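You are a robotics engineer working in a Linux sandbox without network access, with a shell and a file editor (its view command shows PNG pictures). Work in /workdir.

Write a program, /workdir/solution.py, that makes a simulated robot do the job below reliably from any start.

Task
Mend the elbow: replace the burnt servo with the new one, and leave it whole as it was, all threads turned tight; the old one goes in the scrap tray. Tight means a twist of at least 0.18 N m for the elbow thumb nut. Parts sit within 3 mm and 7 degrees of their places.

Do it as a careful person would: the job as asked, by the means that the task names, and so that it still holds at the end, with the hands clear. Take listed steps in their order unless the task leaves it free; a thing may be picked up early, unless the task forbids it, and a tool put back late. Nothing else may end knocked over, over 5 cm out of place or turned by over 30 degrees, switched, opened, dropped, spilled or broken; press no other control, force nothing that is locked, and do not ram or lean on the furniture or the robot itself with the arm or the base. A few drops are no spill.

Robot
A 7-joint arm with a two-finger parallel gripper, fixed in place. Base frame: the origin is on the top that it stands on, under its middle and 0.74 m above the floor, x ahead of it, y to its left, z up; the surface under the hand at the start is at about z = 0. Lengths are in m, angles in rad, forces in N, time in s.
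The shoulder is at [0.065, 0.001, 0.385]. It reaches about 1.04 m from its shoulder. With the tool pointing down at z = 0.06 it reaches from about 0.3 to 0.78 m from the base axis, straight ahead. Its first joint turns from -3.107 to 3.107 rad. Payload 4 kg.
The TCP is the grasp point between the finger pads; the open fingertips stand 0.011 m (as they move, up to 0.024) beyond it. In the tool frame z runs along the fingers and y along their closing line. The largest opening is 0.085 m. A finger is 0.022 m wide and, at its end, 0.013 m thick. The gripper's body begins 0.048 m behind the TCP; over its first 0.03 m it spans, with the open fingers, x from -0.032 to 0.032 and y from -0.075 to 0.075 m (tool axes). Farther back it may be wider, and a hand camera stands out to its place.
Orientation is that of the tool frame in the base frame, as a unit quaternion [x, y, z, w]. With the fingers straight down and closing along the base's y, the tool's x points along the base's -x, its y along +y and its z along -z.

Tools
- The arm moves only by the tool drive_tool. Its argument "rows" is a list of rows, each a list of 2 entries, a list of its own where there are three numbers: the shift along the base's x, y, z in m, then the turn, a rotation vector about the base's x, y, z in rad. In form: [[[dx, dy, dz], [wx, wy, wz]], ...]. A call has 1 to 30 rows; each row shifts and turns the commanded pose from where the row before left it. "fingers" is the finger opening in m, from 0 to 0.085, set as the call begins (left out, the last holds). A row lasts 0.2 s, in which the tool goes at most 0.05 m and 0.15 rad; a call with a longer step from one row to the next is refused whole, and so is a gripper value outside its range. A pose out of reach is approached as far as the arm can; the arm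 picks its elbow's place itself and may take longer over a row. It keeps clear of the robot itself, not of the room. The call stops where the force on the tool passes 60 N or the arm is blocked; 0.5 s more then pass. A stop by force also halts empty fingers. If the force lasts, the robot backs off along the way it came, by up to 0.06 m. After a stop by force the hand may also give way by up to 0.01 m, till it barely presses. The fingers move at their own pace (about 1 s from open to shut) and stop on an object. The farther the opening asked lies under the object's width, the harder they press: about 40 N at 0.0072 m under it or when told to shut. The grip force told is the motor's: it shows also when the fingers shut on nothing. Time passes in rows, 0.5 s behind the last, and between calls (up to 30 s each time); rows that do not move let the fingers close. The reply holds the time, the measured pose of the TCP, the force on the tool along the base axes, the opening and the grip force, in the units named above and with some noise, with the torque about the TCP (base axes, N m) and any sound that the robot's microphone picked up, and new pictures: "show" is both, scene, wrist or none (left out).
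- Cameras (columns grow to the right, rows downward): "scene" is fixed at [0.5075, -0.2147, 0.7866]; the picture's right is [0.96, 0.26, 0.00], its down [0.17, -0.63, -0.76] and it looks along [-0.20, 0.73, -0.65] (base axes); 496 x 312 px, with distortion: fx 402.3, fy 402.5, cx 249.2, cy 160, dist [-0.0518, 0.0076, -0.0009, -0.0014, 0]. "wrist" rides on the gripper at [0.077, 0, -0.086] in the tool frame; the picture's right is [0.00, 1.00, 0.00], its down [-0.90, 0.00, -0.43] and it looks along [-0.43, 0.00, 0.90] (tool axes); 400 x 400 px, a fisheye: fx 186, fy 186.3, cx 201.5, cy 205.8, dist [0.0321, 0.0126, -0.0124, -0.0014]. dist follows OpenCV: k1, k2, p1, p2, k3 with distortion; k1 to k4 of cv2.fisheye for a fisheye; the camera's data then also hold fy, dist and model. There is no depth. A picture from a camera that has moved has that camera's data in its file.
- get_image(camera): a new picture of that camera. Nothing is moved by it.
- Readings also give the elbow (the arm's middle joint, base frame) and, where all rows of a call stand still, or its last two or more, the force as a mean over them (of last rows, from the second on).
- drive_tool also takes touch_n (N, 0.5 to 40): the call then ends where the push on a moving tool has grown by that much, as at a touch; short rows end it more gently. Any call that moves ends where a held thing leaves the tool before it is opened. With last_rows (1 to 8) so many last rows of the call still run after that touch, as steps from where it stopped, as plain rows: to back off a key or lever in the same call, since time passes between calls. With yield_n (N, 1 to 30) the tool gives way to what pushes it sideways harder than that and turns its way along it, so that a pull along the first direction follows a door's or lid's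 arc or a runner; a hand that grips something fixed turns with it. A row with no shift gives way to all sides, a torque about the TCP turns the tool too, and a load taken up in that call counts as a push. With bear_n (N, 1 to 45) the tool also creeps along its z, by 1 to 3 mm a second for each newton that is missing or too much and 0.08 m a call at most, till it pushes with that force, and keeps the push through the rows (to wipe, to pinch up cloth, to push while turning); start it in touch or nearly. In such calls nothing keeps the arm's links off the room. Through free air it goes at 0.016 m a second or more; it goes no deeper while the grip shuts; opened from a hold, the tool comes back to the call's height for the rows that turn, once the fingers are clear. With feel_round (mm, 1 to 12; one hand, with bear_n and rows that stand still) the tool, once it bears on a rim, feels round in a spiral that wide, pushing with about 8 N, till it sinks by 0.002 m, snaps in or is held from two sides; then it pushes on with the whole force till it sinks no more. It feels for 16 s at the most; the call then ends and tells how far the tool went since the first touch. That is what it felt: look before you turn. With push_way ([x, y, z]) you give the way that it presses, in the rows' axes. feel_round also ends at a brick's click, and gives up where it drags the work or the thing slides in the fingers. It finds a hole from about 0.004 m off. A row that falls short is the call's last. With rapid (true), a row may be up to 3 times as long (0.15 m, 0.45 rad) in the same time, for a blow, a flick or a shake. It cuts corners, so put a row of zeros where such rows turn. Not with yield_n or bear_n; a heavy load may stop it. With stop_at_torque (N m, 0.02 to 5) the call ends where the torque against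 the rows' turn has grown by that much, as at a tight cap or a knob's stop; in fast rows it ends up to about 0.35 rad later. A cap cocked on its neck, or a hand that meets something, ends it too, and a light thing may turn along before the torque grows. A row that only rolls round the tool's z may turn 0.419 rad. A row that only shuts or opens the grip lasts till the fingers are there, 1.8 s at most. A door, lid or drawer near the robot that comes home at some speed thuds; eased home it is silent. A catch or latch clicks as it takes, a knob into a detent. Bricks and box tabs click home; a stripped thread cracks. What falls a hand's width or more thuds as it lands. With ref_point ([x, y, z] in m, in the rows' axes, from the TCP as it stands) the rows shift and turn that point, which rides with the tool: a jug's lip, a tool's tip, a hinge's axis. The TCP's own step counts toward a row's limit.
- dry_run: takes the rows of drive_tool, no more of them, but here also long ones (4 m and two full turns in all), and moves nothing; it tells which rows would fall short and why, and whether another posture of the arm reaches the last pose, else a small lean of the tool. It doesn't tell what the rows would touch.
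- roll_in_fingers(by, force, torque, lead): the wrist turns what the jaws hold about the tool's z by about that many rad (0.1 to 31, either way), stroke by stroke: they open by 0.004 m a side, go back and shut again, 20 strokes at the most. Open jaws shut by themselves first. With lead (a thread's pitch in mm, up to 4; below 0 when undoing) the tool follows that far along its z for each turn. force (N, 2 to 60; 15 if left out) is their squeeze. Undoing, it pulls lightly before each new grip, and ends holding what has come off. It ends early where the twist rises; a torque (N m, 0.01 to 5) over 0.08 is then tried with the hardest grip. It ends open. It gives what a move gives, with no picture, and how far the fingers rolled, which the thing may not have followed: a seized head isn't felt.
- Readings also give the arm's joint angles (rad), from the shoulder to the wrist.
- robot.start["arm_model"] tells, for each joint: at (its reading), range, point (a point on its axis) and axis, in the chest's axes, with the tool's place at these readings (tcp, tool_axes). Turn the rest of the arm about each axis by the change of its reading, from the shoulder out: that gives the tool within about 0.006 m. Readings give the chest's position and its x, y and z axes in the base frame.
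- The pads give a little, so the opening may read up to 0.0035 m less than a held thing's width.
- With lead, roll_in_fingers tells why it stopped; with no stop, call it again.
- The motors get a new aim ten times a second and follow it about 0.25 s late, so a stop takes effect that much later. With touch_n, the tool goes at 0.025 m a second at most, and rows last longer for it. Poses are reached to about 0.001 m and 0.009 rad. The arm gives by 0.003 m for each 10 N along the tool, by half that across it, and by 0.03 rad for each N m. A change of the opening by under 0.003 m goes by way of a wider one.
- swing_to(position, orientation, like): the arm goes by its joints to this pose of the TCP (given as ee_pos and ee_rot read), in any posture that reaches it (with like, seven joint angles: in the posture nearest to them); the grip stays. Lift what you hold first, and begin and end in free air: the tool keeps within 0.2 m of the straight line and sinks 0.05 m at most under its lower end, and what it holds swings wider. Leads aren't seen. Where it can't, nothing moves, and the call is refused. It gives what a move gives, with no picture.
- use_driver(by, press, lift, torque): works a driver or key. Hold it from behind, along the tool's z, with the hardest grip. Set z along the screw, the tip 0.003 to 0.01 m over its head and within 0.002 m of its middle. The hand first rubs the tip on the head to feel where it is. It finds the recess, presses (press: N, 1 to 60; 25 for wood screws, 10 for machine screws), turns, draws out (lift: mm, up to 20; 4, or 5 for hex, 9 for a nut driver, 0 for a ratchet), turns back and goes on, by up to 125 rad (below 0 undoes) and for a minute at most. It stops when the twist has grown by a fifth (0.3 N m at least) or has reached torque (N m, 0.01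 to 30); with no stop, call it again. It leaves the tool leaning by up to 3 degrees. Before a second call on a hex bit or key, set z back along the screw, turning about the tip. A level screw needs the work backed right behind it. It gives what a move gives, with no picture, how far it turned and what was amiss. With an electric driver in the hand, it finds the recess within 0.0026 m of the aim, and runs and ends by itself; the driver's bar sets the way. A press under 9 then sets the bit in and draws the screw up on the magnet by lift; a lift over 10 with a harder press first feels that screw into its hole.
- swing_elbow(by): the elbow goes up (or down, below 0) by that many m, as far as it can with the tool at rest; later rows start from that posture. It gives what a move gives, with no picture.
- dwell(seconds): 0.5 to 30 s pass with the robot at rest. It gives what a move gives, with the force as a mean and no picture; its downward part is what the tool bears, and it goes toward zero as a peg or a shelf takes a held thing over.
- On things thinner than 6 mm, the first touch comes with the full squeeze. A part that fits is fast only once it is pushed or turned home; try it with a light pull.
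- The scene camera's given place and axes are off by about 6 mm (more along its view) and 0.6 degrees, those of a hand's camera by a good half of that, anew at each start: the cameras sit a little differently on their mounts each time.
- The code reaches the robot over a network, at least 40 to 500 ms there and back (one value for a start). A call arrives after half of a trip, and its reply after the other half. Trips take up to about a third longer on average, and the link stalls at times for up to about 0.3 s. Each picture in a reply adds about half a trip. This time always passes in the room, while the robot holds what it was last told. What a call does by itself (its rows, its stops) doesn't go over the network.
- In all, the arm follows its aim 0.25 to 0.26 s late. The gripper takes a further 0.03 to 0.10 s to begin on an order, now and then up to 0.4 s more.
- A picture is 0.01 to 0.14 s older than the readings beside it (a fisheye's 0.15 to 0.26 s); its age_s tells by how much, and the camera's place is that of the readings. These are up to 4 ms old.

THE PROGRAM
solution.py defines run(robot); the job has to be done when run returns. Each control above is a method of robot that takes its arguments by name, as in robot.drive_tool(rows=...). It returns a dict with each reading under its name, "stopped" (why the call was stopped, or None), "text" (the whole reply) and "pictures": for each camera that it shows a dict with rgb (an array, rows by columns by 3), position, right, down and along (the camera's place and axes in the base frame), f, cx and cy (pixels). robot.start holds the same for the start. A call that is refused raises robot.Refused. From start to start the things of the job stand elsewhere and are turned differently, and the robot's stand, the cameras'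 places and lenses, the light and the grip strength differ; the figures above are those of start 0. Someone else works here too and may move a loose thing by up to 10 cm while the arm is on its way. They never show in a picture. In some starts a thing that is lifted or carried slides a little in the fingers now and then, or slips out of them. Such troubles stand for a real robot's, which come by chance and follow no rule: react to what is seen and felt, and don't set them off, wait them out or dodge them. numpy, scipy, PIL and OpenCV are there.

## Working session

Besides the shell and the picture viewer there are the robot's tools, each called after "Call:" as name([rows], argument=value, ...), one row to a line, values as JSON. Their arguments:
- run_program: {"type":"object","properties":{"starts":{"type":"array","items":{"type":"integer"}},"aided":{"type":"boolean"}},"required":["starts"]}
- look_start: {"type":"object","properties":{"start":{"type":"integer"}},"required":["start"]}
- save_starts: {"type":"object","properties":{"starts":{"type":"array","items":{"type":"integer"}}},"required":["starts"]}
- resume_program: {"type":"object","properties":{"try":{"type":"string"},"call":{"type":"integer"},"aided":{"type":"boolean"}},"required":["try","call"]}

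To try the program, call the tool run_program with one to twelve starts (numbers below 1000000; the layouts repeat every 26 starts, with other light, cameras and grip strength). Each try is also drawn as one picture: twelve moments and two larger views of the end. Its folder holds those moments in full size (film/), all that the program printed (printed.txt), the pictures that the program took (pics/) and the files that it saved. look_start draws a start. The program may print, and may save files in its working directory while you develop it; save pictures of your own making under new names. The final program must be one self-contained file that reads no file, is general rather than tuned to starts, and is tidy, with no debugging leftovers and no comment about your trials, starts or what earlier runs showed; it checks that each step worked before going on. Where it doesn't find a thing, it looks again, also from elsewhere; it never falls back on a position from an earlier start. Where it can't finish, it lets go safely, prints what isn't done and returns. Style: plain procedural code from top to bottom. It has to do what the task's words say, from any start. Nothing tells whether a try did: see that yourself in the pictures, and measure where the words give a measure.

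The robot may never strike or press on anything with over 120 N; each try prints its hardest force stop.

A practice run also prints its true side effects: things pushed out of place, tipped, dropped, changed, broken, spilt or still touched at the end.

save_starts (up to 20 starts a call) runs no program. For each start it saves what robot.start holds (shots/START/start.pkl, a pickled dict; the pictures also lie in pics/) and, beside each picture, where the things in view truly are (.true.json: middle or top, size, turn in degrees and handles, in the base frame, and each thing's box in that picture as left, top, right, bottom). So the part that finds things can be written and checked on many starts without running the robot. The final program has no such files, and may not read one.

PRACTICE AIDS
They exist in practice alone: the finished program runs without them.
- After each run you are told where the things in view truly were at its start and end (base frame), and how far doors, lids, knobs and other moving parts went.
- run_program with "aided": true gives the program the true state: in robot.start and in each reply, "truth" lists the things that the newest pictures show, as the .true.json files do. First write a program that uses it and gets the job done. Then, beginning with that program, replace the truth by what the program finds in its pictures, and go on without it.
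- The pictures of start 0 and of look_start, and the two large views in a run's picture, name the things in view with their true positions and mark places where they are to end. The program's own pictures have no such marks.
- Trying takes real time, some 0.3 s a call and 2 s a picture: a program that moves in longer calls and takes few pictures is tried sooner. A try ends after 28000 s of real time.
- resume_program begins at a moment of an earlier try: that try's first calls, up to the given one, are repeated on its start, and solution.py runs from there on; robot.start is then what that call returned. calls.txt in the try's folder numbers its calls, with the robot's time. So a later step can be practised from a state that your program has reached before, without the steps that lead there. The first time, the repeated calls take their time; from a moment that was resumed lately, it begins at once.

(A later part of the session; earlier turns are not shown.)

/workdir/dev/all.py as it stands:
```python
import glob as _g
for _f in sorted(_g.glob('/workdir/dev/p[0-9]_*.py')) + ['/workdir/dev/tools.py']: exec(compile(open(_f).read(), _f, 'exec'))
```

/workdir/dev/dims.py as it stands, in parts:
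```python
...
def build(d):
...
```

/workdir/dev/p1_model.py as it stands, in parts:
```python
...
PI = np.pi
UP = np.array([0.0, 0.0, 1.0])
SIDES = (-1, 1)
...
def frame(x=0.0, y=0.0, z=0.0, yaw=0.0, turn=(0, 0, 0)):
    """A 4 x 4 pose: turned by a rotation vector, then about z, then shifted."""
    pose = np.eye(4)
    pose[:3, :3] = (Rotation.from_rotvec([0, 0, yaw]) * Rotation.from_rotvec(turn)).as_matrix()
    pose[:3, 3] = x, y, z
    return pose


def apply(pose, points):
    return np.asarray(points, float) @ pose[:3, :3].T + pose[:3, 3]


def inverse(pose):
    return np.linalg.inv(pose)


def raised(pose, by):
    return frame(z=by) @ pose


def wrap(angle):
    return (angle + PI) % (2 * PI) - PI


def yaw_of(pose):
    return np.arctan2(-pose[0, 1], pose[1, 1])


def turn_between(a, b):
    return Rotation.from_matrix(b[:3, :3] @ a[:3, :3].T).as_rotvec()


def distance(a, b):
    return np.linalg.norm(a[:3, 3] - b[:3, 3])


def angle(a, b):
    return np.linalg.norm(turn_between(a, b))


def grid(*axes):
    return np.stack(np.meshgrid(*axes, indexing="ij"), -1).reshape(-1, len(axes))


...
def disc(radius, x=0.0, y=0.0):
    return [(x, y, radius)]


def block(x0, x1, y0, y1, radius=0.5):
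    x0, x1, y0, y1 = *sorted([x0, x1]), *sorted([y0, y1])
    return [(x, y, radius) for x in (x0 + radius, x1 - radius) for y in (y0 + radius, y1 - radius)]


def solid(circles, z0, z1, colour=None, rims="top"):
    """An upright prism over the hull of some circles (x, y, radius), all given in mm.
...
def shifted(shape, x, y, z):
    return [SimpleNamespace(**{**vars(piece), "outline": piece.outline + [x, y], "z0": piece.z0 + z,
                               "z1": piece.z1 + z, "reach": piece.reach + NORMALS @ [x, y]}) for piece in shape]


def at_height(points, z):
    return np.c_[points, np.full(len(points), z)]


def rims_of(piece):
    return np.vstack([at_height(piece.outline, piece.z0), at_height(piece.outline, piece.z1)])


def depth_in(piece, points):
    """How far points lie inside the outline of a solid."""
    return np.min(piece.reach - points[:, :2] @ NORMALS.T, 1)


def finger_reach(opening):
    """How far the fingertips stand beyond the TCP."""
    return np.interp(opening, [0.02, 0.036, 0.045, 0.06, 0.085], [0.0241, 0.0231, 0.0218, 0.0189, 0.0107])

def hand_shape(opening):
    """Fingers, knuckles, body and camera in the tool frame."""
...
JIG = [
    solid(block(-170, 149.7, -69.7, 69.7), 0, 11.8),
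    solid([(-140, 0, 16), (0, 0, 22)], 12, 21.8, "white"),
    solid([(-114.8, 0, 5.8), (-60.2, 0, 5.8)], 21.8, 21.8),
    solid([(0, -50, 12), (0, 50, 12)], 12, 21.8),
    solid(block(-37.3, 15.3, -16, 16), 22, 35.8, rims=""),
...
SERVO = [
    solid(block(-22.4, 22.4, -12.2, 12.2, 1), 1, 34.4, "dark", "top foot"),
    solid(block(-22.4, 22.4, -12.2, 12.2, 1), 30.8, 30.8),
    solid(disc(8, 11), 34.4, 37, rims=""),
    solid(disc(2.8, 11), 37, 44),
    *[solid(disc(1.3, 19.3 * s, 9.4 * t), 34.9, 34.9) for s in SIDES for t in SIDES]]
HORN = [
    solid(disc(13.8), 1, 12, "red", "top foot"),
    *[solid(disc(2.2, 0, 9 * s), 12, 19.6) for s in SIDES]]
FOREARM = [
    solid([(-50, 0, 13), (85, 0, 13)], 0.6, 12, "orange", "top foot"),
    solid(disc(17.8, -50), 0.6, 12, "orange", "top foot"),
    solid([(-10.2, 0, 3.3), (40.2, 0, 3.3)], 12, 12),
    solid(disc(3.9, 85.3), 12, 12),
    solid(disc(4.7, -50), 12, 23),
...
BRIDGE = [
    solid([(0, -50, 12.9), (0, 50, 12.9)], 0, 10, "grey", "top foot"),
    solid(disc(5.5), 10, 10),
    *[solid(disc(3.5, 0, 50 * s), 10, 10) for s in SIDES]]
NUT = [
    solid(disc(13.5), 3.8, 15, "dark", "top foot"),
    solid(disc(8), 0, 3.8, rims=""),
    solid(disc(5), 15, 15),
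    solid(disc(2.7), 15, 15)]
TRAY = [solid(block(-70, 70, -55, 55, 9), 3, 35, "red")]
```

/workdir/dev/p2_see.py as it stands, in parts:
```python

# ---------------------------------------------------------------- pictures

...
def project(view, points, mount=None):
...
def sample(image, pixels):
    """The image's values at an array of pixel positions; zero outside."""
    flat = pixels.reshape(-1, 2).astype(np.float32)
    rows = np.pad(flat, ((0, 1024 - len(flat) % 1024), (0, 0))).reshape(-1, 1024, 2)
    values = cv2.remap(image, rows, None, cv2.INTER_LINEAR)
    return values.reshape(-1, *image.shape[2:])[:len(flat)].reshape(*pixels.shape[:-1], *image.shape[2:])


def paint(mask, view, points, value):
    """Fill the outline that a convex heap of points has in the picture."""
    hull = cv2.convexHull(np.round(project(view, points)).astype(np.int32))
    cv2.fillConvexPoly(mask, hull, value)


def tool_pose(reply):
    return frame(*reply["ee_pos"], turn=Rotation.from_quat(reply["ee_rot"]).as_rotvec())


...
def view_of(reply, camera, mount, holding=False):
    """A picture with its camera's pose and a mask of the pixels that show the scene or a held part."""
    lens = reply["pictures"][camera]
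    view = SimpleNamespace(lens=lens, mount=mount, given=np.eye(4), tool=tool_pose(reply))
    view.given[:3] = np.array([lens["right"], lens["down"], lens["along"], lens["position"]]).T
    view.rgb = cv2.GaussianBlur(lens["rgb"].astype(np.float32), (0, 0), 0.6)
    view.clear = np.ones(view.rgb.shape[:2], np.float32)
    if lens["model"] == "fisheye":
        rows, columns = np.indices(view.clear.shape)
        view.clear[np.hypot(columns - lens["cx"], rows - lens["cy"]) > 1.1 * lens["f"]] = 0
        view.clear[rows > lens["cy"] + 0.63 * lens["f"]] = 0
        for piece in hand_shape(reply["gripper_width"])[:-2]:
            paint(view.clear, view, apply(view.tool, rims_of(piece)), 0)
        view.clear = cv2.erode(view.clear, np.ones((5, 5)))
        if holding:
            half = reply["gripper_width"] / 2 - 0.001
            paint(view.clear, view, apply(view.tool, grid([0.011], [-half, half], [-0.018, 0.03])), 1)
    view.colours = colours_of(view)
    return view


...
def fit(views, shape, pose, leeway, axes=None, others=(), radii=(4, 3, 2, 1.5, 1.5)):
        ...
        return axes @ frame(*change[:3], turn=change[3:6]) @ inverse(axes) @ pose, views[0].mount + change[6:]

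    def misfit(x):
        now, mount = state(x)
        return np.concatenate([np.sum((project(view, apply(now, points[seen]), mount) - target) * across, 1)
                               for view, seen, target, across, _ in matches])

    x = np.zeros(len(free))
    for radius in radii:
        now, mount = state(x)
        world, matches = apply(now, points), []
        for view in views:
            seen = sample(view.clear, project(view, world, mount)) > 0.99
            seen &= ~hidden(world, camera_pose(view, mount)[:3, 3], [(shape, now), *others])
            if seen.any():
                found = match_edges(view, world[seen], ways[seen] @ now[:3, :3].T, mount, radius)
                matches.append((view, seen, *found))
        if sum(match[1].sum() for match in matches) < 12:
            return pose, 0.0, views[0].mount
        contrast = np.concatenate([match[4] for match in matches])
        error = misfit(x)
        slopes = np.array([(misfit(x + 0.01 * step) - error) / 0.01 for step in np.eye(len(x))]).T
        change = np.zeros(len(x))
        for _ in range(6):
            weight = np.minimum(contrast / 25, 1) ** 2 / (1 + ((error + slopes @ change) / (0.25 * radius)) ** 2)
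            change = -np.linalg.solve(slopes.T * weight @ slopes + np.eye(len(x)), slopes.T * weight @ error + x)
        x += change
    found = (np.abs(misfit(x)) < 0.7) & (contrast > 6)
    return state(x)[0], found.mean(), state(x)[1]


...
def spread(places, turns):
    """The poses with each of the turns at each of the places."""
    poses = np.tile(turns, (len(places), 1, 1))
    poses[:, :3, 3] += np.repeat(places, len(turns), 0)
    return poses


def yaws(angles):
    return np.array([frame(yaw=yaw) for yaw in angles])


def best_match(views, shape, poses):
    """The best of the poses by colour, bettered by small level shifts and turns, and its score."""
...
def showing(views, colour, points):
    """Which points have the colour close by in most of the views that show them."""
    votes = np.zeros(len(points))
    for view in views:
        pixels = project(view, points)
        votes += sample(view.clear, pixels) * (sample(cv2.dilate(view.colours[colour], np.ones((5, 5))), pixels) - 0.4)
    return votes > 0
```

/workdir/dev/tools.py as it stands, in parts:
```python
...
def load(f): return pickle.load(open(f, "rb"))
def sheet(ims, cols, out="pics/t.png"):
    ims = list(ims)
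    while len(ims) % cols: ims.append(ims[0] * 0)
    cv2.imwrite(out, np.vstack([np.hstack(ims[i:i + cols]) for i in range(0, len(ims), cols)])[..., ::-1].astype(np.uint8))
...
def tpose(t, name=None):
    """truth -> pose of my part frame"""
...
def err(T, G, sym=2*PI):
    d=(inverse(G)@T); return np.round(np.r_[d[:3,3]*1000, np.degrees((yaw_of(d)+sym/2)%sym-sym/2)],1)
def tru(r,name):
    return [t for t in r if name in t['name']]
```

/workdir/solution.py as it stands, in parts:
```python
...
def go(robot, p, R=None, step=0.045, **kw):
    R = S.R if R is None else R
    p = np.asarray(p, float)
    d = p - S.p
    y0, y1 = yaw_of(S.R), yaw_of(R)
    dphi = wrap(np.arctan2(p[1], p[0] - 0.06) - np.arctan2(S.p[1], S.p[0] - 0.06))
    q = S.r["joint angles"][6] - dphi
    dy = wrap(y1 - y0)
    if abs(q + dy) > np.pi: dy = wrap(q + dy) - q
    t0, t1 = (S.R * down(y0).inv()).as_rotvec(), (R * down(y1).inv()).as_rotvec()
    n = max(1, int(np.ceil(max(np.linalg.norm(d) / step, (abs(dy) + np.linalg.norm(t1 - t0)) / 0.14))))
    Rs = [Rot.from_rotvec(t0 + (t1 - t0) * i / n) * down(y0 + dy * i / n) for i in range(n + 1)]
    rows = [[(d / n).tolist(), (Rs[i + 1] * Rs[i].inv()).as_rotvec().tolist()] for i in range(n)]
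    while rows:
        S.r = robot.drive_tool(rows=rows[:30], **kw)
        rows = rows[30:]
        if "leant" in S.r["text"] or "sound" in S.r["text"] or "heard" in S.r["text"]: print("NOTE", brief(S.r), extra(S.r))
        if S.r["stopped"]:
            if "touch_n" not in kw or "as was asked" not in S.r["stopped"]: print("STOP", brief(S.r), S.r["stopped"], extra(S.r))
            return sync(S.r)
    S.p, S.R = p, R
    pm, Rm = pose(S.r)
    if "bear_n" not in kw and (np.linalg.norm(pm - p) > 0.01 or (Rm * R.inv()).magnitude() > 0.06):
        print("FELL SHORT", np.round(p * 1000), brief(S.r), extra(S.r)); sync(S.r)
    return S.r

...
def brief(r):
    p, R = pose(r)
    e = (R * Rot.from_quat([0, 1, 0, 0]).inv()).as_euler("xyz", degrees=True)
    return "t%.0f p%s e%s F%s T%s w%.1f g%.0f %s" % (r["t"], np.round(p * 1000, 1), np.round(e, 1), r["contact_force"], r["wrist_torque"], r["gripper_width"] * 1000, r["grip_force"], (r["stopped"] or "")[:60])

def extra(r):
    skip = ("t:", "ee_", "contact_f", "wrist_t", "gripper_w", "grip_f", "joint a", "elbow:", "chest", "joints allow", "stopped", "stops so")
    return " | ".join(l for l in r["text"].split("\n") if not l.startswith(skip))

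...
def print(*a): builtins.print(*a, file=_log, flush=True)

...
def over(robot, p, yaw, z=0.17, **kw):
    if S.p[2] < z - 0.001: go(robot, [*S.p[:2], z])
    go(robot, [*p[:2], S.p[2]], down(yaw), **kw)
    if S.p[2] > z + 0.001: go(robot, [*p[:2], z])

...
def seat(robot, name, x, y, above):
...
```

```bash
cd /workdir && python3 - <<'E'
s=open('dev/p1_model.py').read()
s=s.replace('''def rims_of(piece):
    return np.vstack([at_height(piece.outline, piece.z0), at_height(piece.outline, piece.z1)])
''','''def rims_of(piece):
    return np.vstack([at_height(piece.outline, piece.z0), at_height(piece.outline, piece.z1)])


def points_on(shape):
    """A thin cloud of points over the shape's ends."""
    points = []
    for piece in [piece for piece in shape if piece.z1 > piece.z0]:
        rims, middle = rims_of(piece), np.r_[piece.outline.mean(0), 0]
        points += [rims[::4], ((rims - middle) * [0.5, 0.5, 1] + middle)[::8]]
    return np.vstack(points)
''')
s+='''TRAY_WALLS = [
    solid(block(-70, 70, -55, 55), 0, 4),
    *[solid(block(-70, 70, 51 * s, 55 * s), 0, 35) for s in SIDES],
    *[solid(block(66 * s, 70 * s, -55, 55), 0, 35) for s in SIDES]]


def new_part(name, shape, seat, rise, grips, lead, marks=(), alike=(0,), screwed=False):
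    """A part and how it is handled; lengths are given in mm.

    seat: its place on the jig; rise: the TCP's height over its foot in a grip; grips: the hand's yaw
    against the part and the width there; lead: how far over the seat it begins to engage;
    alike: turns that leave its outline the same; marks: spots of another colour that tell these apart.
    """
    return SimpleNamespace(
        name=name, shape=shape, seat=np.array(seat) / 1000, rise=rise / 1000, lead=lead / 1000,
        grips=[(yaw, width / 1000) for yaw, width in grips], marks=np.reshape(marks, (-1, 3)) / 1000,
        alike=alike, screwed=screwed, pose=None, spot=None)


def new_parts():
    """The nuts, bridge, forearm, horn and burnt servo in the order of taking off, then the new servo."""
    across, along, all_round = (PI / 2, -PI / 2), (0, PI), np.arange(8) * PI / 4
    servo = dict(shape=SERVO, seat=(-11, 0, 22), rise=42, lead=14, marks=[(11, 0, 44)], alike=(0, PI),
                 grips=[*product(across, [45]), *product(along, [24.4])])
    return [
        *[new_part(name, NUT, (0, y, 94), 26.5, product(all_round, [27.4]), 9, screwed=True)
          for name, y in (("front nut", -50), ("back nut", 50))],
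        new_part("bridge", BRIDGE, (0, 0, 84), 26, product(across, [26]), 19),
        new_part("forearm", FOREARM, (50, 0, 71), 25.5, product(along, [26]), 9),
        new_part("horn", HORN, (0, 0, 59), 26, product(across + along, [28]), 7,
                 marks=[(0, 9, 19.6), (0, -9, 19.6)], alike=np.radians(np.arange(-90, 90, 4))),
        new_part("burnt servo", **servo),
        new_part("new servo", **servo)]
'''
open('dev/p1_model.py','w').write(s)
E
cat > dev/p3_move.py <<'E'


# ---------------------------------------------------------------- the bench

CELL = 0.0025
MAP_CORNER, MAP_SIZE = np.array([-0.65, -0.45]), (520, 360)
MAP_POINTS = at_height(MAP_CORNER + CELL * grid(*map(np.arange, MAP_SIZE)), 0)


def cells_of(job, points):
    """The cells of the bench's map, which lies in the jig's frame, under some points, and the points' heights."""
    local = apply(inverse(job.jig), points)
    index = np.clip(np.round((local[..., :2] - MAP_CORNER) / CELL).astype(int), 0, np.array(MAP_SIZE) - 1)
    return index[..., 0], index[..., 1], local[..., 2]


def footprint(job, points):
    rows, columns, _ = cells_of(job, points)
    hull = cv2.convexHull(np.c_[columns, rows].astype(np.int32))
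    return cv2.fillConvexPoly(np.zeros(MAP_SIZE, np.uint8), hull, 1) > 0


def depth_inside(mask):
    return CELL * cv2.distanceTransform(mask.astype(np.uint8), cv2.DIST_L2, 5)


def things(job, but=None):
    """The shapes and poses of all known things that stand on the bench."""
    known = [(JIG, job.jig), (TRAY_WALLS, job.tray)]
    known += [(part.shape, part.pose) for part in job.parts if part is not but and part is not job.held]
    return [(shape, pose) for shape, pose in known if pose is not None]


def map_bench(job, views):
    """Map where the bench top is, and where something unknown stands on it."""
    wood, other = np.zeros(MAP_SIZE, bool), np.zeros(MAP_SIZE, bool)
    for view in views:
        open_view = np.ones_like(view.clear)
        for shape, pose in things(job):
            for piece in shape:
                paint(open_view, view, apply(pose, rims_of(piece)), 0)
        pixels = project(view, apply(job.jig, MAP_POINTS)).reshape(*MAP_SIZE, 2)
        seen = sample(view.clear * cv2.erode(open_view, np.ones((7, 7))), pixels) > 0.99
        is_wood = sample(view.colours["wood"], pixels) > 0.5
        wood |= seen & is_wood
        other |= seen & ~is_wood
    patches, _ = ndimage.label(ndimage.binary_opening(wood, iterations=3))
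    wood = patches == 1 + np.argmax(np.bincount(patches.ravel(), minlength=2)[1:])
    top = footprint(job, apply(job.jig, MAP_POINTS[wood.ravel()]))
    unknown = ndimage.binary_opening(top & other & ~wood, iterations=2)
    job.margin = depth_inside(top)
    job.unknown = np.where(unknown, np.minimum(0.1 + 0.025 * np.ceil(depth_inside(unknown) / 0.0125), 0.3), 0)


def height_map(job, known):
    heights = job.unknown.copy()
    for shape, pose in known:
        for piece in [piece for piece in shape if piece.z1 > piece.z0]:
            rims = apply(pose, rims_of(piece))
            under = footprint(job, rims)
            heights[under] = np.maximum(heights[under], round(cells_of(job, rims)[2].max(), 3))
    return heights


def room_among(job, known):
    """For each height that occurs, a map of the level distance to whatever stands higher; below 0 inside it."""
    heights = height_map(job, known)
    levels = np.unique(heights)
    gaps = [depth_inside(heights <= level) - depth_inside(heights > level) for level in levels]
    return levels, np.minimum(np.array(gaps) - CELL / 2, 0.1)


def clearance(job, room, poses, points):
    """For each pose, the least level gap between the points that ride on it and the room's things."""
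    levels, gaps = room
    poses = np.reshape(poses, (-1, 4, 4))
    rows, columns, heights = cells_of(job, points @ poses[:, :3, :3].transpose(0, 2, 1) + poses[:, None, :3, 3])
    return gaps[np.maximum(np.searchsorted(levels, heights, "right") - 1, 0), rows, columns].min(1)


# ---------------------------------------------------------------- moving

FIRST_AXIS = np.array([0.06, 0.0, 0.0])
SHOULDER = np.array([0.065, 0.0, 0.385])
ARM_LENGTH, HAND_LENGTH = 0.728, 0.31
MOST_TWIST = 2.8
PAD = 0.015
LOOKOUT = 0.35
STILL = [[0, 0, 0], [0, 0, 0]]


def pointing_down(x=0.0, y=0.0, z=0.0, yaw=0.0, pitch=0.0):
    return frame(x, y, z, yaw, turn=(0, PI + pitch, 0))


def bearing(pose):
    return np.arctan2(pose[..., 1, 3], pose[..., 0, 3] - FIRST_AXIS[0])


def radius(pose):
    return np.hypot(pose[..., 1, 3], pose[..., 0, 3] - FIRST_AXIS[0])


def twist(tool):
    """About what the last joint reads at this pose; at 0 the hand's camera is on the far side."""
    return wrap(yaw_of(tool) - bearing(tool) + PI)


def hand_over(pose, z, turned=0.0, farthest=0.68):
    """A pose of the hand at a height over a thing, or as near to that as the arm comes with ease."""
    way, out = bearing(pose), np.clip(radius(pose), 0.33, farthest)
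    return pointing_down(FIRST_AXIS[0] + out * np.cos(way), out * np.sin(way), z, way - PI + turned)


def within_reach(tool, pivot=(0, 0, PAD)):
    """The pose, leant outward about the pivot as far as the arm's length demands."""
    about = frame(*apply(tool, pivot), yaw=bearing(tool))
    for lean in np.arange(0, 0.8, 0.004):
        leant = about @ frame(turn=(0, -lean, 0)) @ inverse(about) @ tool
        if np.linalg.norm(apply(leant, [0, 0, -HAND_LENGTH]) - SHOULDER) < ARM_LENGTH:
            break
    return leant


def path(start, goal, joint, step):
    """Poses from start to goal, round the robot's base and turning the way that the last joint allows."""
    swing = wrap(bearing(goal) - bearing(start))
    spin = wrap(yaw_of(goal) - yaw_of(start) - swing)
    if abs(joint + spin) > PI and abs(spin) > 0.3:
        spin -= 2 * PI * np.sign(spin)
    lean0, lean1 = (turn_between(pointing_down(yaw=yaw_of(pose)), pose) for pose in (start, goal))
    length = distance(start, goal) * (1.6 if abs(swing) > 1 else 1)
    count = int(max(length / step, (abs(spin + swing) + np.linalg.norm(lean1 - lean0)) / 0.13)) + 1
    poses = []
    for share in np.linspace(0, 1, count + 1):
        pose = frame(turn=lean0 + share * (lean1 - lean0)) @ pointing_down(yaw=yaw_of(start) + share * (spin + swing))
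        pose[:3, 3] = start[:3, 3] + share * (goal[:3, 3] - start[:3, 3])
        if abs(swing) > 1:
            way, out = bearing(start) + share * swing, radius(start) + share * (radius(goal) - radius(start))
            pose[:2, 3] = FIRST_AXIS[0] + out * np.cos(way), out * np.sin(way)
        poses.append(pose)
    return poses


def rows_along(poses):
    return [[(b[:3, 3] - a[:3, 3]).tolist(), turn_between(a, b).tolist()] for a, b in zip(poses, poses[1:])]


def last_joint(job):
    return job.reply["joint angles"][6]


def take_reply(job, reply):
    """Note a reply after which the arm's aim is wherever the tool stands."""
    job.reply, job.aim = reply, tool_pose(reply)


def move(job, goal, step=0.045, **options):
    """Drive the tool to the goal; False if it was stopped or fell short."""
    goal = within_reach(goal, job.grip[:3, 3] if job.held else (0, 0, PAD))
    rows = rows_along(path(job.aim, goal, last_joint(job), step))
    for first in range(0, len(rows), 30):
        take_reply(job, job.robot.drive_tool(rows=rows[first:first + 30], **options))
        if job.reply["stopped"]:
            return False
    if distance(job.aim, goal) > 0.004 or angle(job.aim, goal) > 0.04:
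        return False
    job.aim = goal
    return True


def move_exactly(job, goal):
    """Move, and take out what the readings show to be left over."""
    for _ in range(3):
        job.aim = tool_pose(job.reply)
        if not move(job, goal, step=0.004, touch_n=4):
            return False
        if distance(tool_pose(job.reply), job.aim) < 0.0004:
            break
    return True


def can_reach(job, tool):
    """Whether the arm can come over this pose and go down to it."""
    above = within_reach(raised(tool, max(job.aim[2, 3] - tool[2, 3], 0.06)))
    poses = path(job.aim, above, last_joint(job), 1)
    poses = poses[:-1:3] + [above, tool]
    return "would fall short" not in job.robot.dry_run(rows=rows_along(poses))["text"]


def set_fingers(job, opening):
    job.reply = job.robot.drive_tool(rows=[STILL], fingers=opening)


def rise(job, z):
    """Go straight up to a height, unless the tool is there already."""
    return job.aim[2, 3] > z - 0.001 or move(job, raised(job.aim, z - job.aim[2, 3]))


def travel(job, goal):
    """Go up as far as is needed to pass over all things, across, and gently down to the goal."""
    points = points_on(hand_shape(job.reply["gripper_width"]))
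    if job.held:
        points = np.vstack([points, apply(job.grip, points_on(job.held.shape))])
    room = room_among(job, things(job))
    lowest = max(min(job.aim[2, 3], LOOKOUT), goal[2, 3])
    for z in [*np.arange(lowest, LOOKOUT, 0.02), LOOKOUT]:
        ends = [within_reach(raised(pose, z - pose[2, 3])) for pose in (job.aim, goal)]
        if clearance(job, room, raised(np.array(path(*ends, last_joint(job), 0.015)), -0.015), points).min() > 0.012:
            break
    if not (rise(job, z) and move(job, raised(goal, z - goal[2, 3]))):
        return False
    return z < goal[2, 3] + 0.001 or move(job, goal, step=0.02, touch_n=4)


def look(job):
    job.reply = job.robot.drive_tool(rows=[STILL], show="wrist")
    return view_of(job.reply, "wrist", job.mount, holding=job.held is not None)
E
cat > dev/p4_find.py <<'E'


# ---------------------------------------------------------------- finding things

def seat_of(job, part):
    return job.jig @ frame(*part.seat)


def on_seat(job, part, height):
    """Whether the part is in line with its seat and at most so far over it."""
    x, y, z = (inverse(seat_of(job, part)) @ part.pose)[:3, 3]
    turned = 0 if part.screwed else angle(seat_of(job, part), part.pose)
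    return np.hypot(x, y) < 0.0025 and -0.003 < z < height and turned < 0.1


def colour_inside(views, shape, pose):
    """How much of the shape's own colour shows just inside the rim of its top."""
    body = shape[0]
    points = apply(pose, at_height(body.outline - 0.003 * body.normals, body.z1))
    pixels = [(view, project(view, points)) for view in views]
    return (sum(sample(view.clear * view.colours[body.colour], at).sum() for view, at in pixels)
            / max(sum(sample(view.clear, at).sum() for view, at in pixels), 0.3 * len(points)))


def confirm(job, part, views, pose=None):
    """Whether the pictures show the part about at its last pose, or at the given one; if so, note it exactly."""
    pose = part.pose if pose is None else pose
    engaged = distance(pose, seat_of(job, part)) < 0.012
    leeway = [0.0005, 0.0005, 0.003, 0.01, 0.01, 0.04] if engaged else [0.003, 0.003, 0, 0, 0, 0.08]
    others = things(job, but=part)
    pose, share, _ = fit(views, part.shape, pose, leeway, others=others)
    if len(part.marks):
        turned = [pose @ frame(yaw=yaw) for yaw in part.alike]
        colour = part.shape[0].colour
        tint = [sum(sample(view.colours[colour], project(view, apply(each, part.marks))).mean() for view in views)
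                for each in turned]
        if np.min(tint) < tint[np.argmin(np.abs(part.alike))] - 0.2 * len(views):
            pose, share, _ = fit(views, part.shape, turned[np.argmin(tint)], leeway, others=others)
    if share < 0.45 or colour_inside(views, part.shape, pose) < 0.6:
        return False
    part.pose = pose
    return True


def search(job, part, views):
    """Search the pictures for a part that stands upright anywhere on the bench or on a low thing."""
    floors = height_map(job, things(job, but=part)).ravel()
    floors[job.unknown.ravel() > 0] = 0
    every_other = np.all(grid(*map(np.arange, MAP_SIZE)) % 2 == 0, 1)
    places = apply(job.jig, (MAP_POINTS + floors[:, None] * UP)[every_other & (job.margin.ravel() > 0) & (floors < 0.03)])
    for other in job.parts:
        if other is not part and other.pose is not None:
            places = places[depth_in(other.shape[0], apply(inverse(other.pose), places)) < -0.008]
    places = places[showing(views, part.shape[0].colour, places + part.shape[0].z1 / 2 * UP)]
    turns = [0] if part.screwed or len(part.alike) > 2 else np.arange(0, 2 * PI, PI / 15)
    was = 0 if part.pose is None else yaw_of(part.pose)
    for _ in range(4):
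        pose, score = best_match(views, part.shape, spread(places, yaws(was + np.array(turns))))
        if score < 0.5:
            return False
        if part.shape is BRIDGE and abs(wrap(yaw_of(pose) - was)) > PI / 2:
            pose = pose @ frame(yaw=PI)
        if confirm(job, part, views, pose):
            return True
        places = places[np.linalg.norm(places - pose[:3, 3], axis=1) > 0.015]
    return False


def lookouts(job, near):
    """Poses of the hand from which to search: over the given pose first, then along the whole bench."""
    yield hand_over(near, 0.22)
    for pose in (near, job.jig, job.jig @ frame(-0.25, -0.05), job.jig @ frame(0.3, -0.05)):
        for turned in (0, PI / 2, -PI / 2):
            yield hand_over(pose, LOOKOUT, turned, farthest=0.6)


def find(job, part):
    """Find a part that is not where it was thought to be."""
    for tool in lookouts(job, job.jig if part.pose is None else part.pose):
        if travel(job, tool):
            views = [look(job)]
            fell_back = part.pose is not None and distance(part.pose, seat_of(job, part)) < 0.06
            if fell_back and confirm(job, part, views, seat_of(job, part)) or search(job, part, views):
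                return
    raise RuntimeError(f"the {part.name} is nowhere to be seen")


def sight_tray(job, views):
    """Whether the pictures show the tray; if so, note its pose."""
    places = apply(job.jig, grid(np.arange(-0.7, 0.7, 0.008), np.arange(-0.5, 0.5, 0.008), [0]))
    places = places[showing(views, "red", places + 0.02 * UP)]
    pose, score = best_match(views, TRAY, spread(places, yaws(np.arange(0, PI, PI / 15))))
    if score > 0.45:
        job.tray = fit(views, TRAY, pose, [0.004, 0.004, 0, 0, 0, 0.06])[0]
    return score > 0.45


def find_tray(job):
    for tool in lookouts(job, job.jig if job.tray is None else job.tray):
        if travel(job, tool) and sight_tray(job, [look(job)]):
            return
    raise RuntimeError("the scrap tray is nowhere to be seen")


def sight_elbow(views, whole):
    """The jig's rough pose and how sure it is, from the orange forearm and what lies around it."""
    places = grid(np.arange(-0.9, 1, 0.008), np.arange(-0.95, 0.95, 0.008), [0])
    places = places[showing(views, "orange", places + 0.08 * UP)]
    pose, score = best_match(views, shifted(whole, -0.065, 0, 0), spread(places, yaws(np.arange(0, 2 * PI, PI / 18))))
    return (None, 0) if pose is None else (pose @ frame(-0.065), score)


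def calibrate(job, views, whole):
    """Fit the jig's pose and the error of the hand camera's mount to pictures taken at several yaws."""
    leeway = [0.005, 0.005, 0.0007, 0.002, 0.002, 0.03, 0.004, 0.004, 0.006, 0.008, 0.008, 0.008]
    job.jig, share, job.mount = fit(views, whole, job.jig, leeway, radii=(5, 4, 3, 2, 1.5, 1.5))
    for view in views:
        view.mount = job.mount
    return share > 0.6


def views_from(job, tools):
    return [look(job) for tool in tools if move(job, tool)]


def find_elbow(job, whole):
    """Find the elbow with the fixed camera or by looking around, and return pictures of it from above."""
    if not rise(job, LOOKOUT + 0.01):
        raise RuntimeError("the hand can't rise")
    first = bearing(job.aim)
    for swing in (0, 0, 0.6, -0.6, 1.2, -1.2, 1.8, -1.8):
        job.reply = job.robot.drive_tool(rows=[STILL], show="both")
        sights = [sight_elbow([view_of(job.reply, camera, job.mount)], whole) for camera in ("scene", "wrist")]
        for pose, score in sorted(sights, key=lambda sight: -sight[1]):
            if score > 0.2:
                turns = np.sign(last_joint(job) + 1e-6) * np.array([PI / 2, 0, -PI / 2])
                views = views_from(job, [hand_over(pose, LOOKOUT, turned, farthest=0.62) for turned in turns])
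                job.jig, score = sight_elbow(views, whole)
                if len(views) > 1 and score > 0.25 and calibrate(job, views, whole):
                    return views, turns[::-1]
        move(job, hand_over(frame(*FIRST_AXIS, yaw=first + swing) @ frame(0.45), LOOKOUT + 0.01))
    raise RuntimeError("the elbow is nowhere to be seen")


def survey(job):
    """Find the elbow, the tray and the new servo, map the bench, and choose where the parts will wait."""
    *fitted, new_servo = job.parts
    whole = JIG + [piece for part in fitted for piece in shifted(part.shape, *part.seat)]
    set_fingers(job, 0.085)
    high, turns = find_elbow(job, whole)
    close = views_from(job, [hand_over(job.jig, z, turned, farthest=0.7) for z, turned in zip((0.17, 0.2, 0.16), turns)])
    if not calibrate(job, high + close, whole):
        raise RuntimeError("the elbow doesn't look as the leaflet shows it")
    for part in fitted:
        part.pose = seat_of(job, part)
    map_bench(job, high + close)
    if not sight_tray(job, high):
        find_tray(job)
    if not search(job, new_servo, high):
        find(job, new_servo)
    map_bench(job, high + close)
    for part in sorted(fitted[:-1], key=lambda part: -len(part.shape[0].outline)):
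        part.spot = free_spot(job, part, grip_options(job, part)[0])
E
cat > dev/p5_job.py <<'E'


# ---------------------------------------------------------------- choosing grips and places

SLACK = 0.017
TRIES = 8


def seat_tool(job, part, grip):
    """The tool's pose that puts a part, held so, on its seat; a nut may be turned any way."""
    turns = np.arange(0, 2 * PI, PI / 12) if part.screwed else [0]
    return min((seat_of(job, part) @ frame(yaw=yaw) @ inverse(grip) for yaw in turns), key=lambda t: abs(twist(t)))


def suits_seat(job, part, grip, width, room):
    """Whether the hand, holding the part so, can bring it to its seat and open there."""
    tool = seat_tool(job, part, grip)
    return (abs(twist(tool)) < MOST_TWIST and tool[2, 2] < -0.99
            and clearance(job, room, tool, points_on(hand_shape(width + SLACK / 2)))[0] > 0)


def grip_options(job, part):
    """The ways to grip a part where it is, best first: its pose in the tool frame and the width."""
    room, options = room_among(job, things(job, but=part)), []
    for (yaw, width), pitch in product(part.grips, (0, -0.3, 0.3)):
        height = part.rise - PAD + 0.011 * abs(pitch)
        tool = within_reach(part.pose @ pointing_down(z=height, yaw=yaw, pitch=pitch) @ frame(z=-PAD))
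        grip = inverse(tool) @ part.pose
        gap = clearance(job, room, tool, points_on(hand_shape(width + SLACK)))[0]
        cost = 30 * max(0.02 - gap, 0) + 2 * (gap < 0.002) + 2 * abs(pitch) + 4 * abs(grip[1, 2])
        cost += 0.1 * abs(twist(tool)) + 0.1 * abs(twist(seat_tool(job, part, grip)))
        cost += 0 if suits_seat(job, part, grip, width, room) else 1
        if abs(twist(tool)) < MOST_TWIST:
            options.append((cost, grip, width))
    return [option[1:] for option in sorted(options, key=lambda option: option[0])]


def free_spot(job, part, hold):
    """A pose on the bare bench, near the jig, where the part can be set down and taken up again."""
    grip, width = hold
    known = things(job, but=part)
    known += [(other.shape, other.spot) for other in job.parts if other is not part and other.spot is not None]
    new_servo = job.parts[-1]
    if part is not new_servo and not on_seat(job, new_servo, 0.01):
        known.append(([solid(disc(45), 0, 44)], new_servo.pose))
    room = room_among(job, known)
    yaw, usual = part.grips[0]
    points = np.vstack([points_on(part.shape), apply(inverse(grip), points_on(hand_shape(width + SLACK))),
                        apply(pointing_down(z=part.rise, yaw=yaw), points_on(hand_shape(usual + SLACK)[:-1]))])
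    places = grid(np.arange(-0.45, 0.45, 0.01), np.arange(-0.3, 0.3, 0.01), [0])
    spots = job.jig @ spread(places, yaws(np.arange(4) * PI / 2))
    tools = spots @ inverse(grip)
    rim = at_height(part.shape[0].outline[::4], 0) @ spots[:, :3, :3].transpose(0, 2, 1) + spots[:, None, :3, 3]
    margin = job.margin[cells_of(job, rim)[:2]].min(1)
    usable = (margin > 0.015) & (radius(tools) > 0.29) & (radius(tools) < 0.71) & (abs(twist(tools)) < 2.4)
    spots, tools, margin = spots[usable], tools[usable], margin[usable]
    gap = np.concatenate([clearance(job, room, some, points) for some in np.array_split(spots, 10)])
    cost = np.linalg.norm(spots[:, :3, 3] - job.jig[:3, 3], axis=1) + 0.02 * abs(twist(tools))
    cost += 20 * np.maximum(0.022 - gap, 0) + 8 * np.maximum(0.045 - margin, 0) + 3 * np.maximum(0.35 - radius(tools), 0)
    for k in np.argsort(cost)[:200:10]:
        if gap[k] > 0.004 and can_reach(job, tools[k]):
            return spots[k]
    raise RuntimeError(f"there is no room on the bench for the {part.name}")


# ---------------------------------------------------------------- handling parts

def holds(job):
    return abs(job.reply["gripper_width"] - job.width + 0.001) < 0.004


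def fit_in_hand(job, view, grip, leeway):
    pose, share, _ = fit([view], job.held.shape, view.tool @ grip, leeway, axes=view.tool @ frame(z=PAD))
    return inverse(view.tool) @ pose, share


def watch(job):
    """Measure how the held part lies in the fingers. False if it has slid, or is gone."""
    if not holds(job):
        return False
    view, before = look(job), job.grip
    sag = 0.04 if len(job.held.shape[0].outline) > 100 else 0.008
    job.grip, share = fit_in_hand(job, view, before, [0.0003, 0.001, 0.002, 0.015, sag, 0.05])
    shifts = grid([-0.007, 0, 0.007], [0], [-0.009, -0.003, 0.003, 0.009])
    slid, best = max((fit_in_hand(job, view, frame(*shift) @ before, [0.003, 0.001, 0.003, 0.015, 0.06, 0.05])
                      for shift in shifts), key=lambda result: result[1])
    if best > share + 0.15:
        job.grip = slid
    return max(share, best) > 0.45 and distance(job.grip, before) < 0.003


def let_go(job):
    """Open the fingers and draw the hand back from the part."""
    part, job.held = job.held, None
    part.pose = tool_pose(job.reply) @ job.grip
    set_fingers(job, job.width + SLACK)
    move(job, job.aim @ frame(z=-0.05), step=0.012)


def note_loss(job):
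    """The held part has left the fingers: find where it has come to rest."""
    part, job.held = job.held, None
    part.pose = tool_pose(job.reply) @ job.grip
    rise(job, max(job.aim[2, 3], 0.16))
    set_fingers(job, 0.07)
    find(job, part)


def roll(job, **how):
    take_reply(job, job.robot.roll_in_fingers(**how))
    return job.reply["text"]


def unscrew(job):
    """Turn the nut between the fingers off its stud; False if it isn't held in the end."""
    return any("come off" in roll(job, by=-31, force=25, torque=0.6, lead=-1) for _ in range(5))


def tighten(job):
    """Run the nut down its stud; False if the twist never rises to the torque."""
    return any("rose to the torque" in roll(job, by=31, force=15, torque=0.3, lead=1) for _ in range(5))


def close_in(job, part):
    """Bring the open fingers round the part, looking at it on the way. False if it is no longer there."""
    for job.grip, job.width in grip_options(job, part):
        if can_reach(job, part.pose @ inverse(job.grip)):
            break
    else:
        raise RuntimeError(f"the {part.name} is out of the hand's reach")
    set_fingers(job, job.width + SLACK)
    views = []
    for height in (0.06, 0):
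        was, tool = part.pose, raised(part.pose @ inverse(job.grip), height)
        if height:
            arrived = travel(job, tool)
        else:
            arrived = move(job, raised(tool, 0.035)) and move(job, tool, step=0.004, touch_n=4)
            arrived = arrived or distance(job.aim, tool) < 0.003
        views.append(look(job))
        seen = confirm(job, part, views[-1:]) or height > 0 and search(job, part, views)
        if not (arrived and seen and distance(was, part.pose) < (0.015 if height else 0.004)
                and angle(was, part.pose) < 0.3):
            rise(job, tool[2, 3] + 0.06)
            if not seen:
                find(job, part)
            return False
    return confirm(job, part, views)


def pick_up(job, part):
    """Grip the part, unscrewing it if need be, and lift it clear. False if it isn't held in the end."""
    if not close_in(job, part):
        return False
    job.grip = inverse(tool_pose(job.reply)) @ part.pose
    if part.screwed and on_seat(job, part, part.lead) and not unscrew(job):
        rise(job, job.aim[2, 3] + 0.06)
        return False
    set_fingers(job, 0)
    job.held = part
    if not holds(job):
        let_go(job)
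        return False
    job.grip, _ = fit_in_hand(job, look(job), job.grip, [0.0003, 0.0015, 0.003 if part.screwed else 0.001, 0.02, 0.01, 0.08])
    if not move(job, raised(job.aim, part.lead + 0.008), step=0.003, touch_n=15) and holds(job):
        raise RuntimeError(f"the {part.name} doesn't come free")
    return True


def put_down(job):
    """Set the held part down on the bare bench, and see where it stands."""
    part = job.held
    for _ in range(TRIES):
        if not holds(job):
            return note_loss(job)
        if part.spot is None or abs(twist(part.spot @ inverse(job.grip))) > MOST_TWIST:
            part.spot = free_spot(job, part, (job.grip, job.width))
        if not travel(job, raised(part.spot @ inverse(job.grip), 0.025)):
            part.spot = None if holds(job) else part.spot
            continue
        watch(job)
        if not holds(job):
            continue
        tool = part.spot @ inverse(job.grip)
        move(job, raised(tool, -0.012), step=0.002, touch_n=2.5)
        if holds(job) and job.aim[2, 3] < tool[2, 3] + 0.012:
            let_go(job)
            spot, part.spot = part.spot, None
            views = [look(job)]
            return confirm(job, part, views, spot) or search(job, part, views) or find(job, part)
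        if holds(job):
            job.unknown[footprint(job, apply(part.spot, points_on(part.shape)))] = 0.1
            part.spot = None
    raise RuntimeError(f"the {part.name} can't be set down")


def insert(job):
    """Lower the held part onto its seat. False if it has slid in the fingers or doesn't go in."""
    part = job.held
    rest = 0.0072 if part.screwed else 0.002
    room = room_among(job, things(job))
    if not (suits_seat(job, part, job.grip, job.width, room)
            and travel(job, raised(seat_tool(job, part, job.grip), part.lead + 0.012))):
        return False
    for _ in range(2):
        if not watch(job):
            return False
        tool = seat_tool(job, part, job.grip)
        if not move_exactly(job, raised(tool, part.lead + 0.003)):
            return False
        move(job, raised(tool, -0.004), step=0.001, touch_n=4)
        if holds(job) and job.aim[2, 3] > tool[2, 3] + rest:
            take_reply(job, job.robot.drive_tool(rows=[STILL] * 3, bear_n=8, feel_round=3, push_way=[0, 0, -1]))
            move(job, raised(job.aim, tool[2, 3] - 0.004 - job.aim[2, 3]), step=0.001, touch_n=4)
        if not holds(job):
            return False
        if job.aim[2, 3] < tool[2, 3] + rest:
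            return True
        move(job, raised(job.aim, tool[2, 3] + part.lead + 0.012 - job.aim[2, 3]), step=0.003, touch_n=15)
    return False


# ---------------------------------------------------------------- the steps of the job

def take_off(job, part):
    """Take a part off the jig and leave it on the bench."""
    for _ in range(TRIES):
        if pick_up(job, part):
            put_down(job)
        if cells_of(job, part.pose[:3, 3])[2] < 0.005:
            return
    raise RuntimeError(f"the {part.name} doesn't come off")


def in_tray(job, part):
    return np.all(np.abs(apply(inverse(job.tray), part.pose[:3, 3])) < [0.06, 0.045, 0.02])


def tray_tool(job):
    """The tool's pose that sets the held part in the middle of the tray, the fingers along its long side."""
    tools = [job.tray @ frame(z=0.004, yaw=yaw) @ inverse(job.grip) for yaw in np.arange(4) * PI / 2]
    tools = [tool for tool in tools if abs(tool[:3, 1] @ job.tray[:3, 0]) > 0.7]
    return within_reach(min(tools, key=lambda tool: abs(twist(tool))), job.grip[:3, 3])


def lay_in_tray(job):
    """Set the held part down in the tray, after seeing from close by that the tray still stands there."""
    part = job.held
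    for _ in range(TRIES):
        was = job.tray
        arrived = travel(job, raised(tray_tool(job), 0.07))
        if not holds(job):
            return note_loss(job)
        if not sight_tray(job, [look(job)]):
            find_tray(job)
        elif arrived and distance(was, job.tray) < 0.02:
            tool = tray_tool(job)
            move(job, raised(tool, 0.05))
            move(job, raised(tool, -0.015), step=0.003, touch_n=2.5)
            if job.aim[2, 3] < tool[2, 3] + 0.02:
                let_go(job)
                views = [look(job)]
                return sight_tray(job, views) and search(job, part, views)
    raise RuntimeError("the scrap tray can't be reached")


def scrap(job, part):
    """Take the burnt servo out and leave it in the tray."""
    for _ in range(TRIES):
        if pick_up(job, part):
            lay_in_tray(job)
        if in_tray(job, part):
            return
    raise RuntimeError(f"the {part.name} doesn't get into the tray")


def put_on(job, part):
    """Take a part from the bench and fit it; a nut is turned tight."""
    for _ in range(TRIES):
        if not pick_up(job, part):
            continue
        if not insert(job):
            put_down(job)
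            continue
        tight = not part.screwed or tighten(job)
        let_go(job)
        views = [look(job)]
        if not (confirm(job, part, views, seat_of(job, part)) or confirm(job, part, views)):
            find(job, part)
        if tight and on_seat(job, part, 0.002):
            return
    raise RuntimeError(f"the {part.name} doesn't go onto its seat")


def stand_back(job):
    """Leave the hand open and empty, well over the bench."""
    if job.held and holds(job):
        try:
            put_down(job)
        except (RuntimeError, job.robot.Refused):
            move(job, raised(job.aim, -job.aim[2, 3]), step=0.004, touch_n=3)
    if job.held:
        let_go(job)
    rise(job, 0.25)


def run(robot):
    job = SimpleNamespace(robot=robot, parts=new_parts(), mount=np.zeros(6), jig=None, tray=None, held=None)
    take_reply(job, robot.start)
    *nuts, bridge, forearm, horn, burnt_servo, new_servo = job.parts
    steps = [("survey the bench", survey)]
    steps += [(f"take off the {part.name}", take_off, part) for part in (*nuts, bridge, forearm, horn)]
    steps += [("put the burnt servo in the scrap tray", scrap, burnt_servo)]
    steps += [(f"fit the {part.name}", put_on, part) for part in (new_servo, horn, forearm, bridge, *nuts)]
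    try:
        while steps:
            _, action, *part = steps[0]
            action(job, *part)
            steps.pop(0)
        print("Done: the new servo is in, both nuts are tight, and the burnt servo is in the tray.")
    except (RuntimeError, robot.Refused) as trouble:
        print(f"Stopped, as {trouble}. Not done: {'; '.join(step[0] for step in steps)}.")
    stand_back(job)
E
sed -i 's/    return np.arctan2(-pose\[0, 1\], pose\[1, 1\])/    return np.arctan2(-pose[..., 0, 1], pose[..., 1, 1])/' dev/p1_model.py
sed -i 's/for radius in radii:/for span in radii:/; s/now\[:3, :3\].T, mount, radius)/now[:3, :3].T, mount, span)/; s/(0.25 \* radius)/(0.25 * span)/' dev/p2_see.py
cat > dev/wrap.py <<'E'


# ================================================================ dev wrapper
import pickle as _pk, time as _tm, traceback as _tb
np.set_printoptions(suppress=True, linewidth=250)
_L = SimpleNamespace(f=None, n=0, depth=0, job=None, truth={}, pics=0)
def _log(*a):
    print("  " * _L.depth + " ".join(str(x) for x in a), file=_L.f, flush=True)
def _rel(T):
    if T is None: return None
    if _L.job is not None and _L.job.jig is not None: T = inverse(_L.job.jig) @ T
    return "(%.1f %.1f %.1f y%.1f t%.1f)" % (*(T[:3, 3] * 1000), np.degrees(yaw_of(T)), np.degrees(np.arccos(min(1, abs(T[2, 2])))))
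class _Proxy:
    def __init__(s, r): s.r, s.start, s.Refused = r, r.start, r.Refused
    def __getattr__(s, name):
        def call(**k):
            r = getattr(s.r, name)(**k); _L.n += 1
            if name == "dry_run":
                if "fall short" in r["text"]: _log("#%d dry" % _L.n, r["text"][:200].replace("\n", " "))
                return r
            skip = ("t:", "ee_", "contact_f", "wrist_t", "gripper_w", "grip_f", "joint a", "elbow:", "chest", "joints allow", "stopped", "stops so", "truth")
            ex = " | ".join(l for l in r["text"].split("\n") if not l.startswith(skip))
            o = {a: (round(b, 4) if isinstance(b, float) else b) for a, b in k.items() if a != "rows"}
            _log("#%d t%.0f" % (_L.n, r["t"]), name[:5], len(k.get("rows", [])), o or "", _rel(tool_pose(r)), "F", r["contact_force"], "w%.1f" % (r["gripper_width"] * 1000), "q7 %.2f el %.2f" % (r["joint angles"][6], r["elbow"][2]), "STOP " + r["stopped"][:70] if r["stopped"] else "", ex[:260] if "show" not in k else "")
            if r.get("pictures"):
                j = _L.job
                _pk.dump({**r, "_state": dict(mount=j.mount, jig=j.jig, tray=j.tray, held=j.held and j.held.name, grip=getattr(j, "grip", None), poses={p.name: p.pose for p in j.parts})}, open("c%03d.pkl" % _L.n, "wb"))
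                _L.truth = r.get("truth", [])
            return r
        return call
def _true(part):
    key = "nut" if part.screwed else part.name
    c = [t for t in _L.truth if key in t["name"] and "centre" in t]
    if not c: return ""
    off = {"horn": (0, 0, -.01), "forearm": (-.015, 0, -.012), "bridge": (0, 0, -.005), "nut": (0, 0, -.0075)}.get(key, (0, 0, -.022))
    ref = part.pose if part.pose is not None and part is not _L.job.held else tool_pose(_L.job.reply)
    t = min(c, key=lambda t: np.linalg.norm(np.array(t["centre"]) - ref[:3, 3]))
    return "TRUE " + _rel(frame(*t["centre"], np.radians(t["yaw"])) @ frame(*off)) + " tilt %d" % t["tilt"]
def _trace(name, enter=True):
    fn = globals()[name]
    def g(job, *a, **k):
        _L.job = job
        part = a[0] if a and hasattr(a[0], "name") else job.held
        if enter: _log(">", name, part.name if part else ""); _L.depth += 1
        t0 = _tm.process_time(); _L.shares = []
        try: res = fn(job, *a, **k)
        finally: _L.depth -= enter
        if name in ("confirm", "search", "find"): _log("<", name, part.name, res, _rel(part.pose), _true(part), "shares", _L.shares)
        elif name in ("watch", "pick_up"): _log("<", name, res, "grip", np.round(job.grip[:3, 3] * 1000, 1), np.round(np.degrees(job.grip[:2, 2]), 1), _rel(tool_pose(job.reply) @ job.grip), _true(part) if name == "watch" else "", "shares", _L.shares[:1], max(_L.shares[1:] or [0]))
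        elif name == "free_spot": _log("<", name, part.name, _rel(res))
        elif name == "calibrate": _log("<", name, res, _L.shares, np.round(job.mount * 1000, 1), np.round(job.jig[:3, 3] * 1000, 1), np.round(np.degrees(yaw_of(job.jig)), 1))
        elif name == "sight_tray": _log("<", name, res, _rel(job.tray), _L.shares)
        elif name == "insert": _log("<", name, res, _rel(tool_pose(job.reply) @ job.grip))
        elif name == "survey": _pk.dump({k: v for k, v in vars(job).items() if k != "robot"}, open("survey.pkl", "wb"))
        return res
    globals()[name] = g
for _n in ("survey", "take_off", "scrap", "put_on", "pick_up", "put_down", "insert", "find", "find_tray", "note_loss", "lay_in_tray", "stand_back"): _trace(_n)
for _n in ("confirm", "search", "watch", "free_spot", "calibrate", "sight_tray"): _trace(_n, False)
_fit = fit
def fit(*a, **k):
    r = _fit(*a, **k); _L.shares = getattr(_L, "shares", []) + [round(float(r[1]), 2)]; return r
_run = run
def run(robot):
    _L.f = open("log.txt", "w")
    try: _run(_Proxy(robot))
    except Exception: _log(_tb.format_exc()); print(_tb.format_exc()[-700:])
    print("calls", _L.n, "cpu %.0f" % _tm.process_time())
E
cat > dev/build.sh <<'E'
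#!/bin/bash
# build.sh [dev] [extra.py]
cd /workdir; cat dev/p[0-9]_*.py > solution.py
if [ "$1" = dev ]; then [ -n "$2" ] && cat $2 >> solution.py; cat dev/wrap.py >> solution.py; fi
python3 -c "import ast;ast.parse(open('solution.py').read())" && wc -l solution.py
E
chmod +x dev/build.sh; dev/build.sh dev
cat > /tmp/a.py <<'E'
exec(open('dev/all.py').read())
M=load('dev/mounts.pkl'); ims=[]
class R:
    def dry_run(s,**k): return {'text':''}
for d in M:
    job=SimpleNamespace(robot=R(),parts=new_parts(),mount=M[d][0],jig=M[d][1],tray=None,held=None)
    Rs=[load(f) for f in sorted(glob.glob(d+'/00[1-6]_*.pkl'))]; V=[view_of(r,'wrist',job.mount) for r in Rs]; take_reply(job,Rs[-1])
    t0=time.time()
    *fitted,new=job.parts
    for p in fitted: p.pose=seat_of(job,p)
    map_bench(job,V); a=sight_tray(job,V[:3]); b=search(job,new,V[:3]); map_bench(job,V)
    tr=[t for r in Rs for t in r['truth']]
    t1=time.time()
    print(d,a,a and err(job.tray,tpose(tru(tr,'scrap')[0]),PI),b,b and err(new.pose,tpose(tru(tr,'new')[0])),'%.1f'%(t1-t0),end=' ')
    if not b: new.pose=tpose(tru(tr,'new')[0])
    try:
        for p in sorted(fitted[:-1],key=lambda p:-len(p.shape[0].outline)): p.spot=free_spot(job,p,grip_options(job,p)[0])
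    except RuntimeError as e: print(e)
    print('%.1f'%(time.time()-t1))
    H=height_map(job,things(job)); im=np.zeros((*MAP_SIZE,3),np.uint8); im[job.margin>0]=(200,170,120)
    im[H>0]=(np.clip(H[H>0]*800,0,255)[:,None]*[1,1,1]); im[job.unknown>0]=(np.clip(job.unknown[job.unknown>0]*800,0,255)[:,None]*[1,0,0])
    for p in fitted:
        if p.spot is not None: im[footprint(job,apply(p.spot,points_on(p.shape)))]=(0,160,0)
    r=np.hypot(*(apply(job.jig,MAP_POINTS)-FIRST_AXIS)[:,:2].T).reshape(MAP_SIZE); im[(abs(r-.29)<.0015)|(abs(r-.71)<.0015)]=(0,0,255)
    ims.append(im.transpose(1,0,2)[::-1])
sheet(ims,4)
E
python3 /tmp/a.py
```

```text
1225 solution.py
runs/012_start0 True [-1.5 -0.4  0.3  0.1] True [-2.  -0.3  0.4  1.3] 3.9 4.9
runs/012_start14 True [-3.   0.3 -1.3  2.1] True [ 0.   0.9 -1.6  0.1] 3.4 7.3
runs/012_start15 True [-0.8  0.3 -0.1 -0.7] True [ 1.2 -1.3 -0.6 -0.4] 5.2 8.5
runs/012_start17 True [ 2.2  6.9  0.3 -4.5] True [ 0.5 -0.7 -0.   1.3] 4.6 8.4
runs/012_start2 True [-2.2 -0.8  0.3 -0.5] True [-1.3 -1.5 -0.1  0.1] 5.5 9.0
runs/012_start5 True [-2.7  7.   0.3 -0.2] True [-1.7 -2.2  0.6  1.5] 6.7 9.2
runs/013_start11 True [-0.4 -1.5  0.  -0.4] True [-2.3  2.2 -0.1 -1.6] 4.2 5.8
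runs/013_start13 True [ 0.3 -2.7  0.3  0.2] True [-0.8 -2.6  0.   1.2] 4.5 5.3
runs/013_start16 True [-0.1  2.3 -0.2 -0.7] True [ 0.3  1.  -0.4  0.3] 3.3 4.4
runs/013_start18 True [-2.4  0.6  2.1 -0.2] True [-0.4  0.6  1.9 -1. ] 2.2 4.1
runs/013_start21 True [-1.8  1.4 -0.7 -0.6] True [-0.5 -0.8 -0.7  1.6] 3.1 4.8
runs/013_start24 True [-0.1 -3.1 -0.5 -0.7] True [ 0.8 -2.8 -0.6  1. ] 2.9 4.3
runs/013_start26 True [-3.2 -3.1 -0.8 -0.7] True [-1.8 -0.3 -1.4 -0.2] 4.2 6.1
runs/013_start8 True [-2.8  1.4 -0.5 -0.9] True [ 0.1  1.6  0.4 -0.4] 3.8 5.8
```

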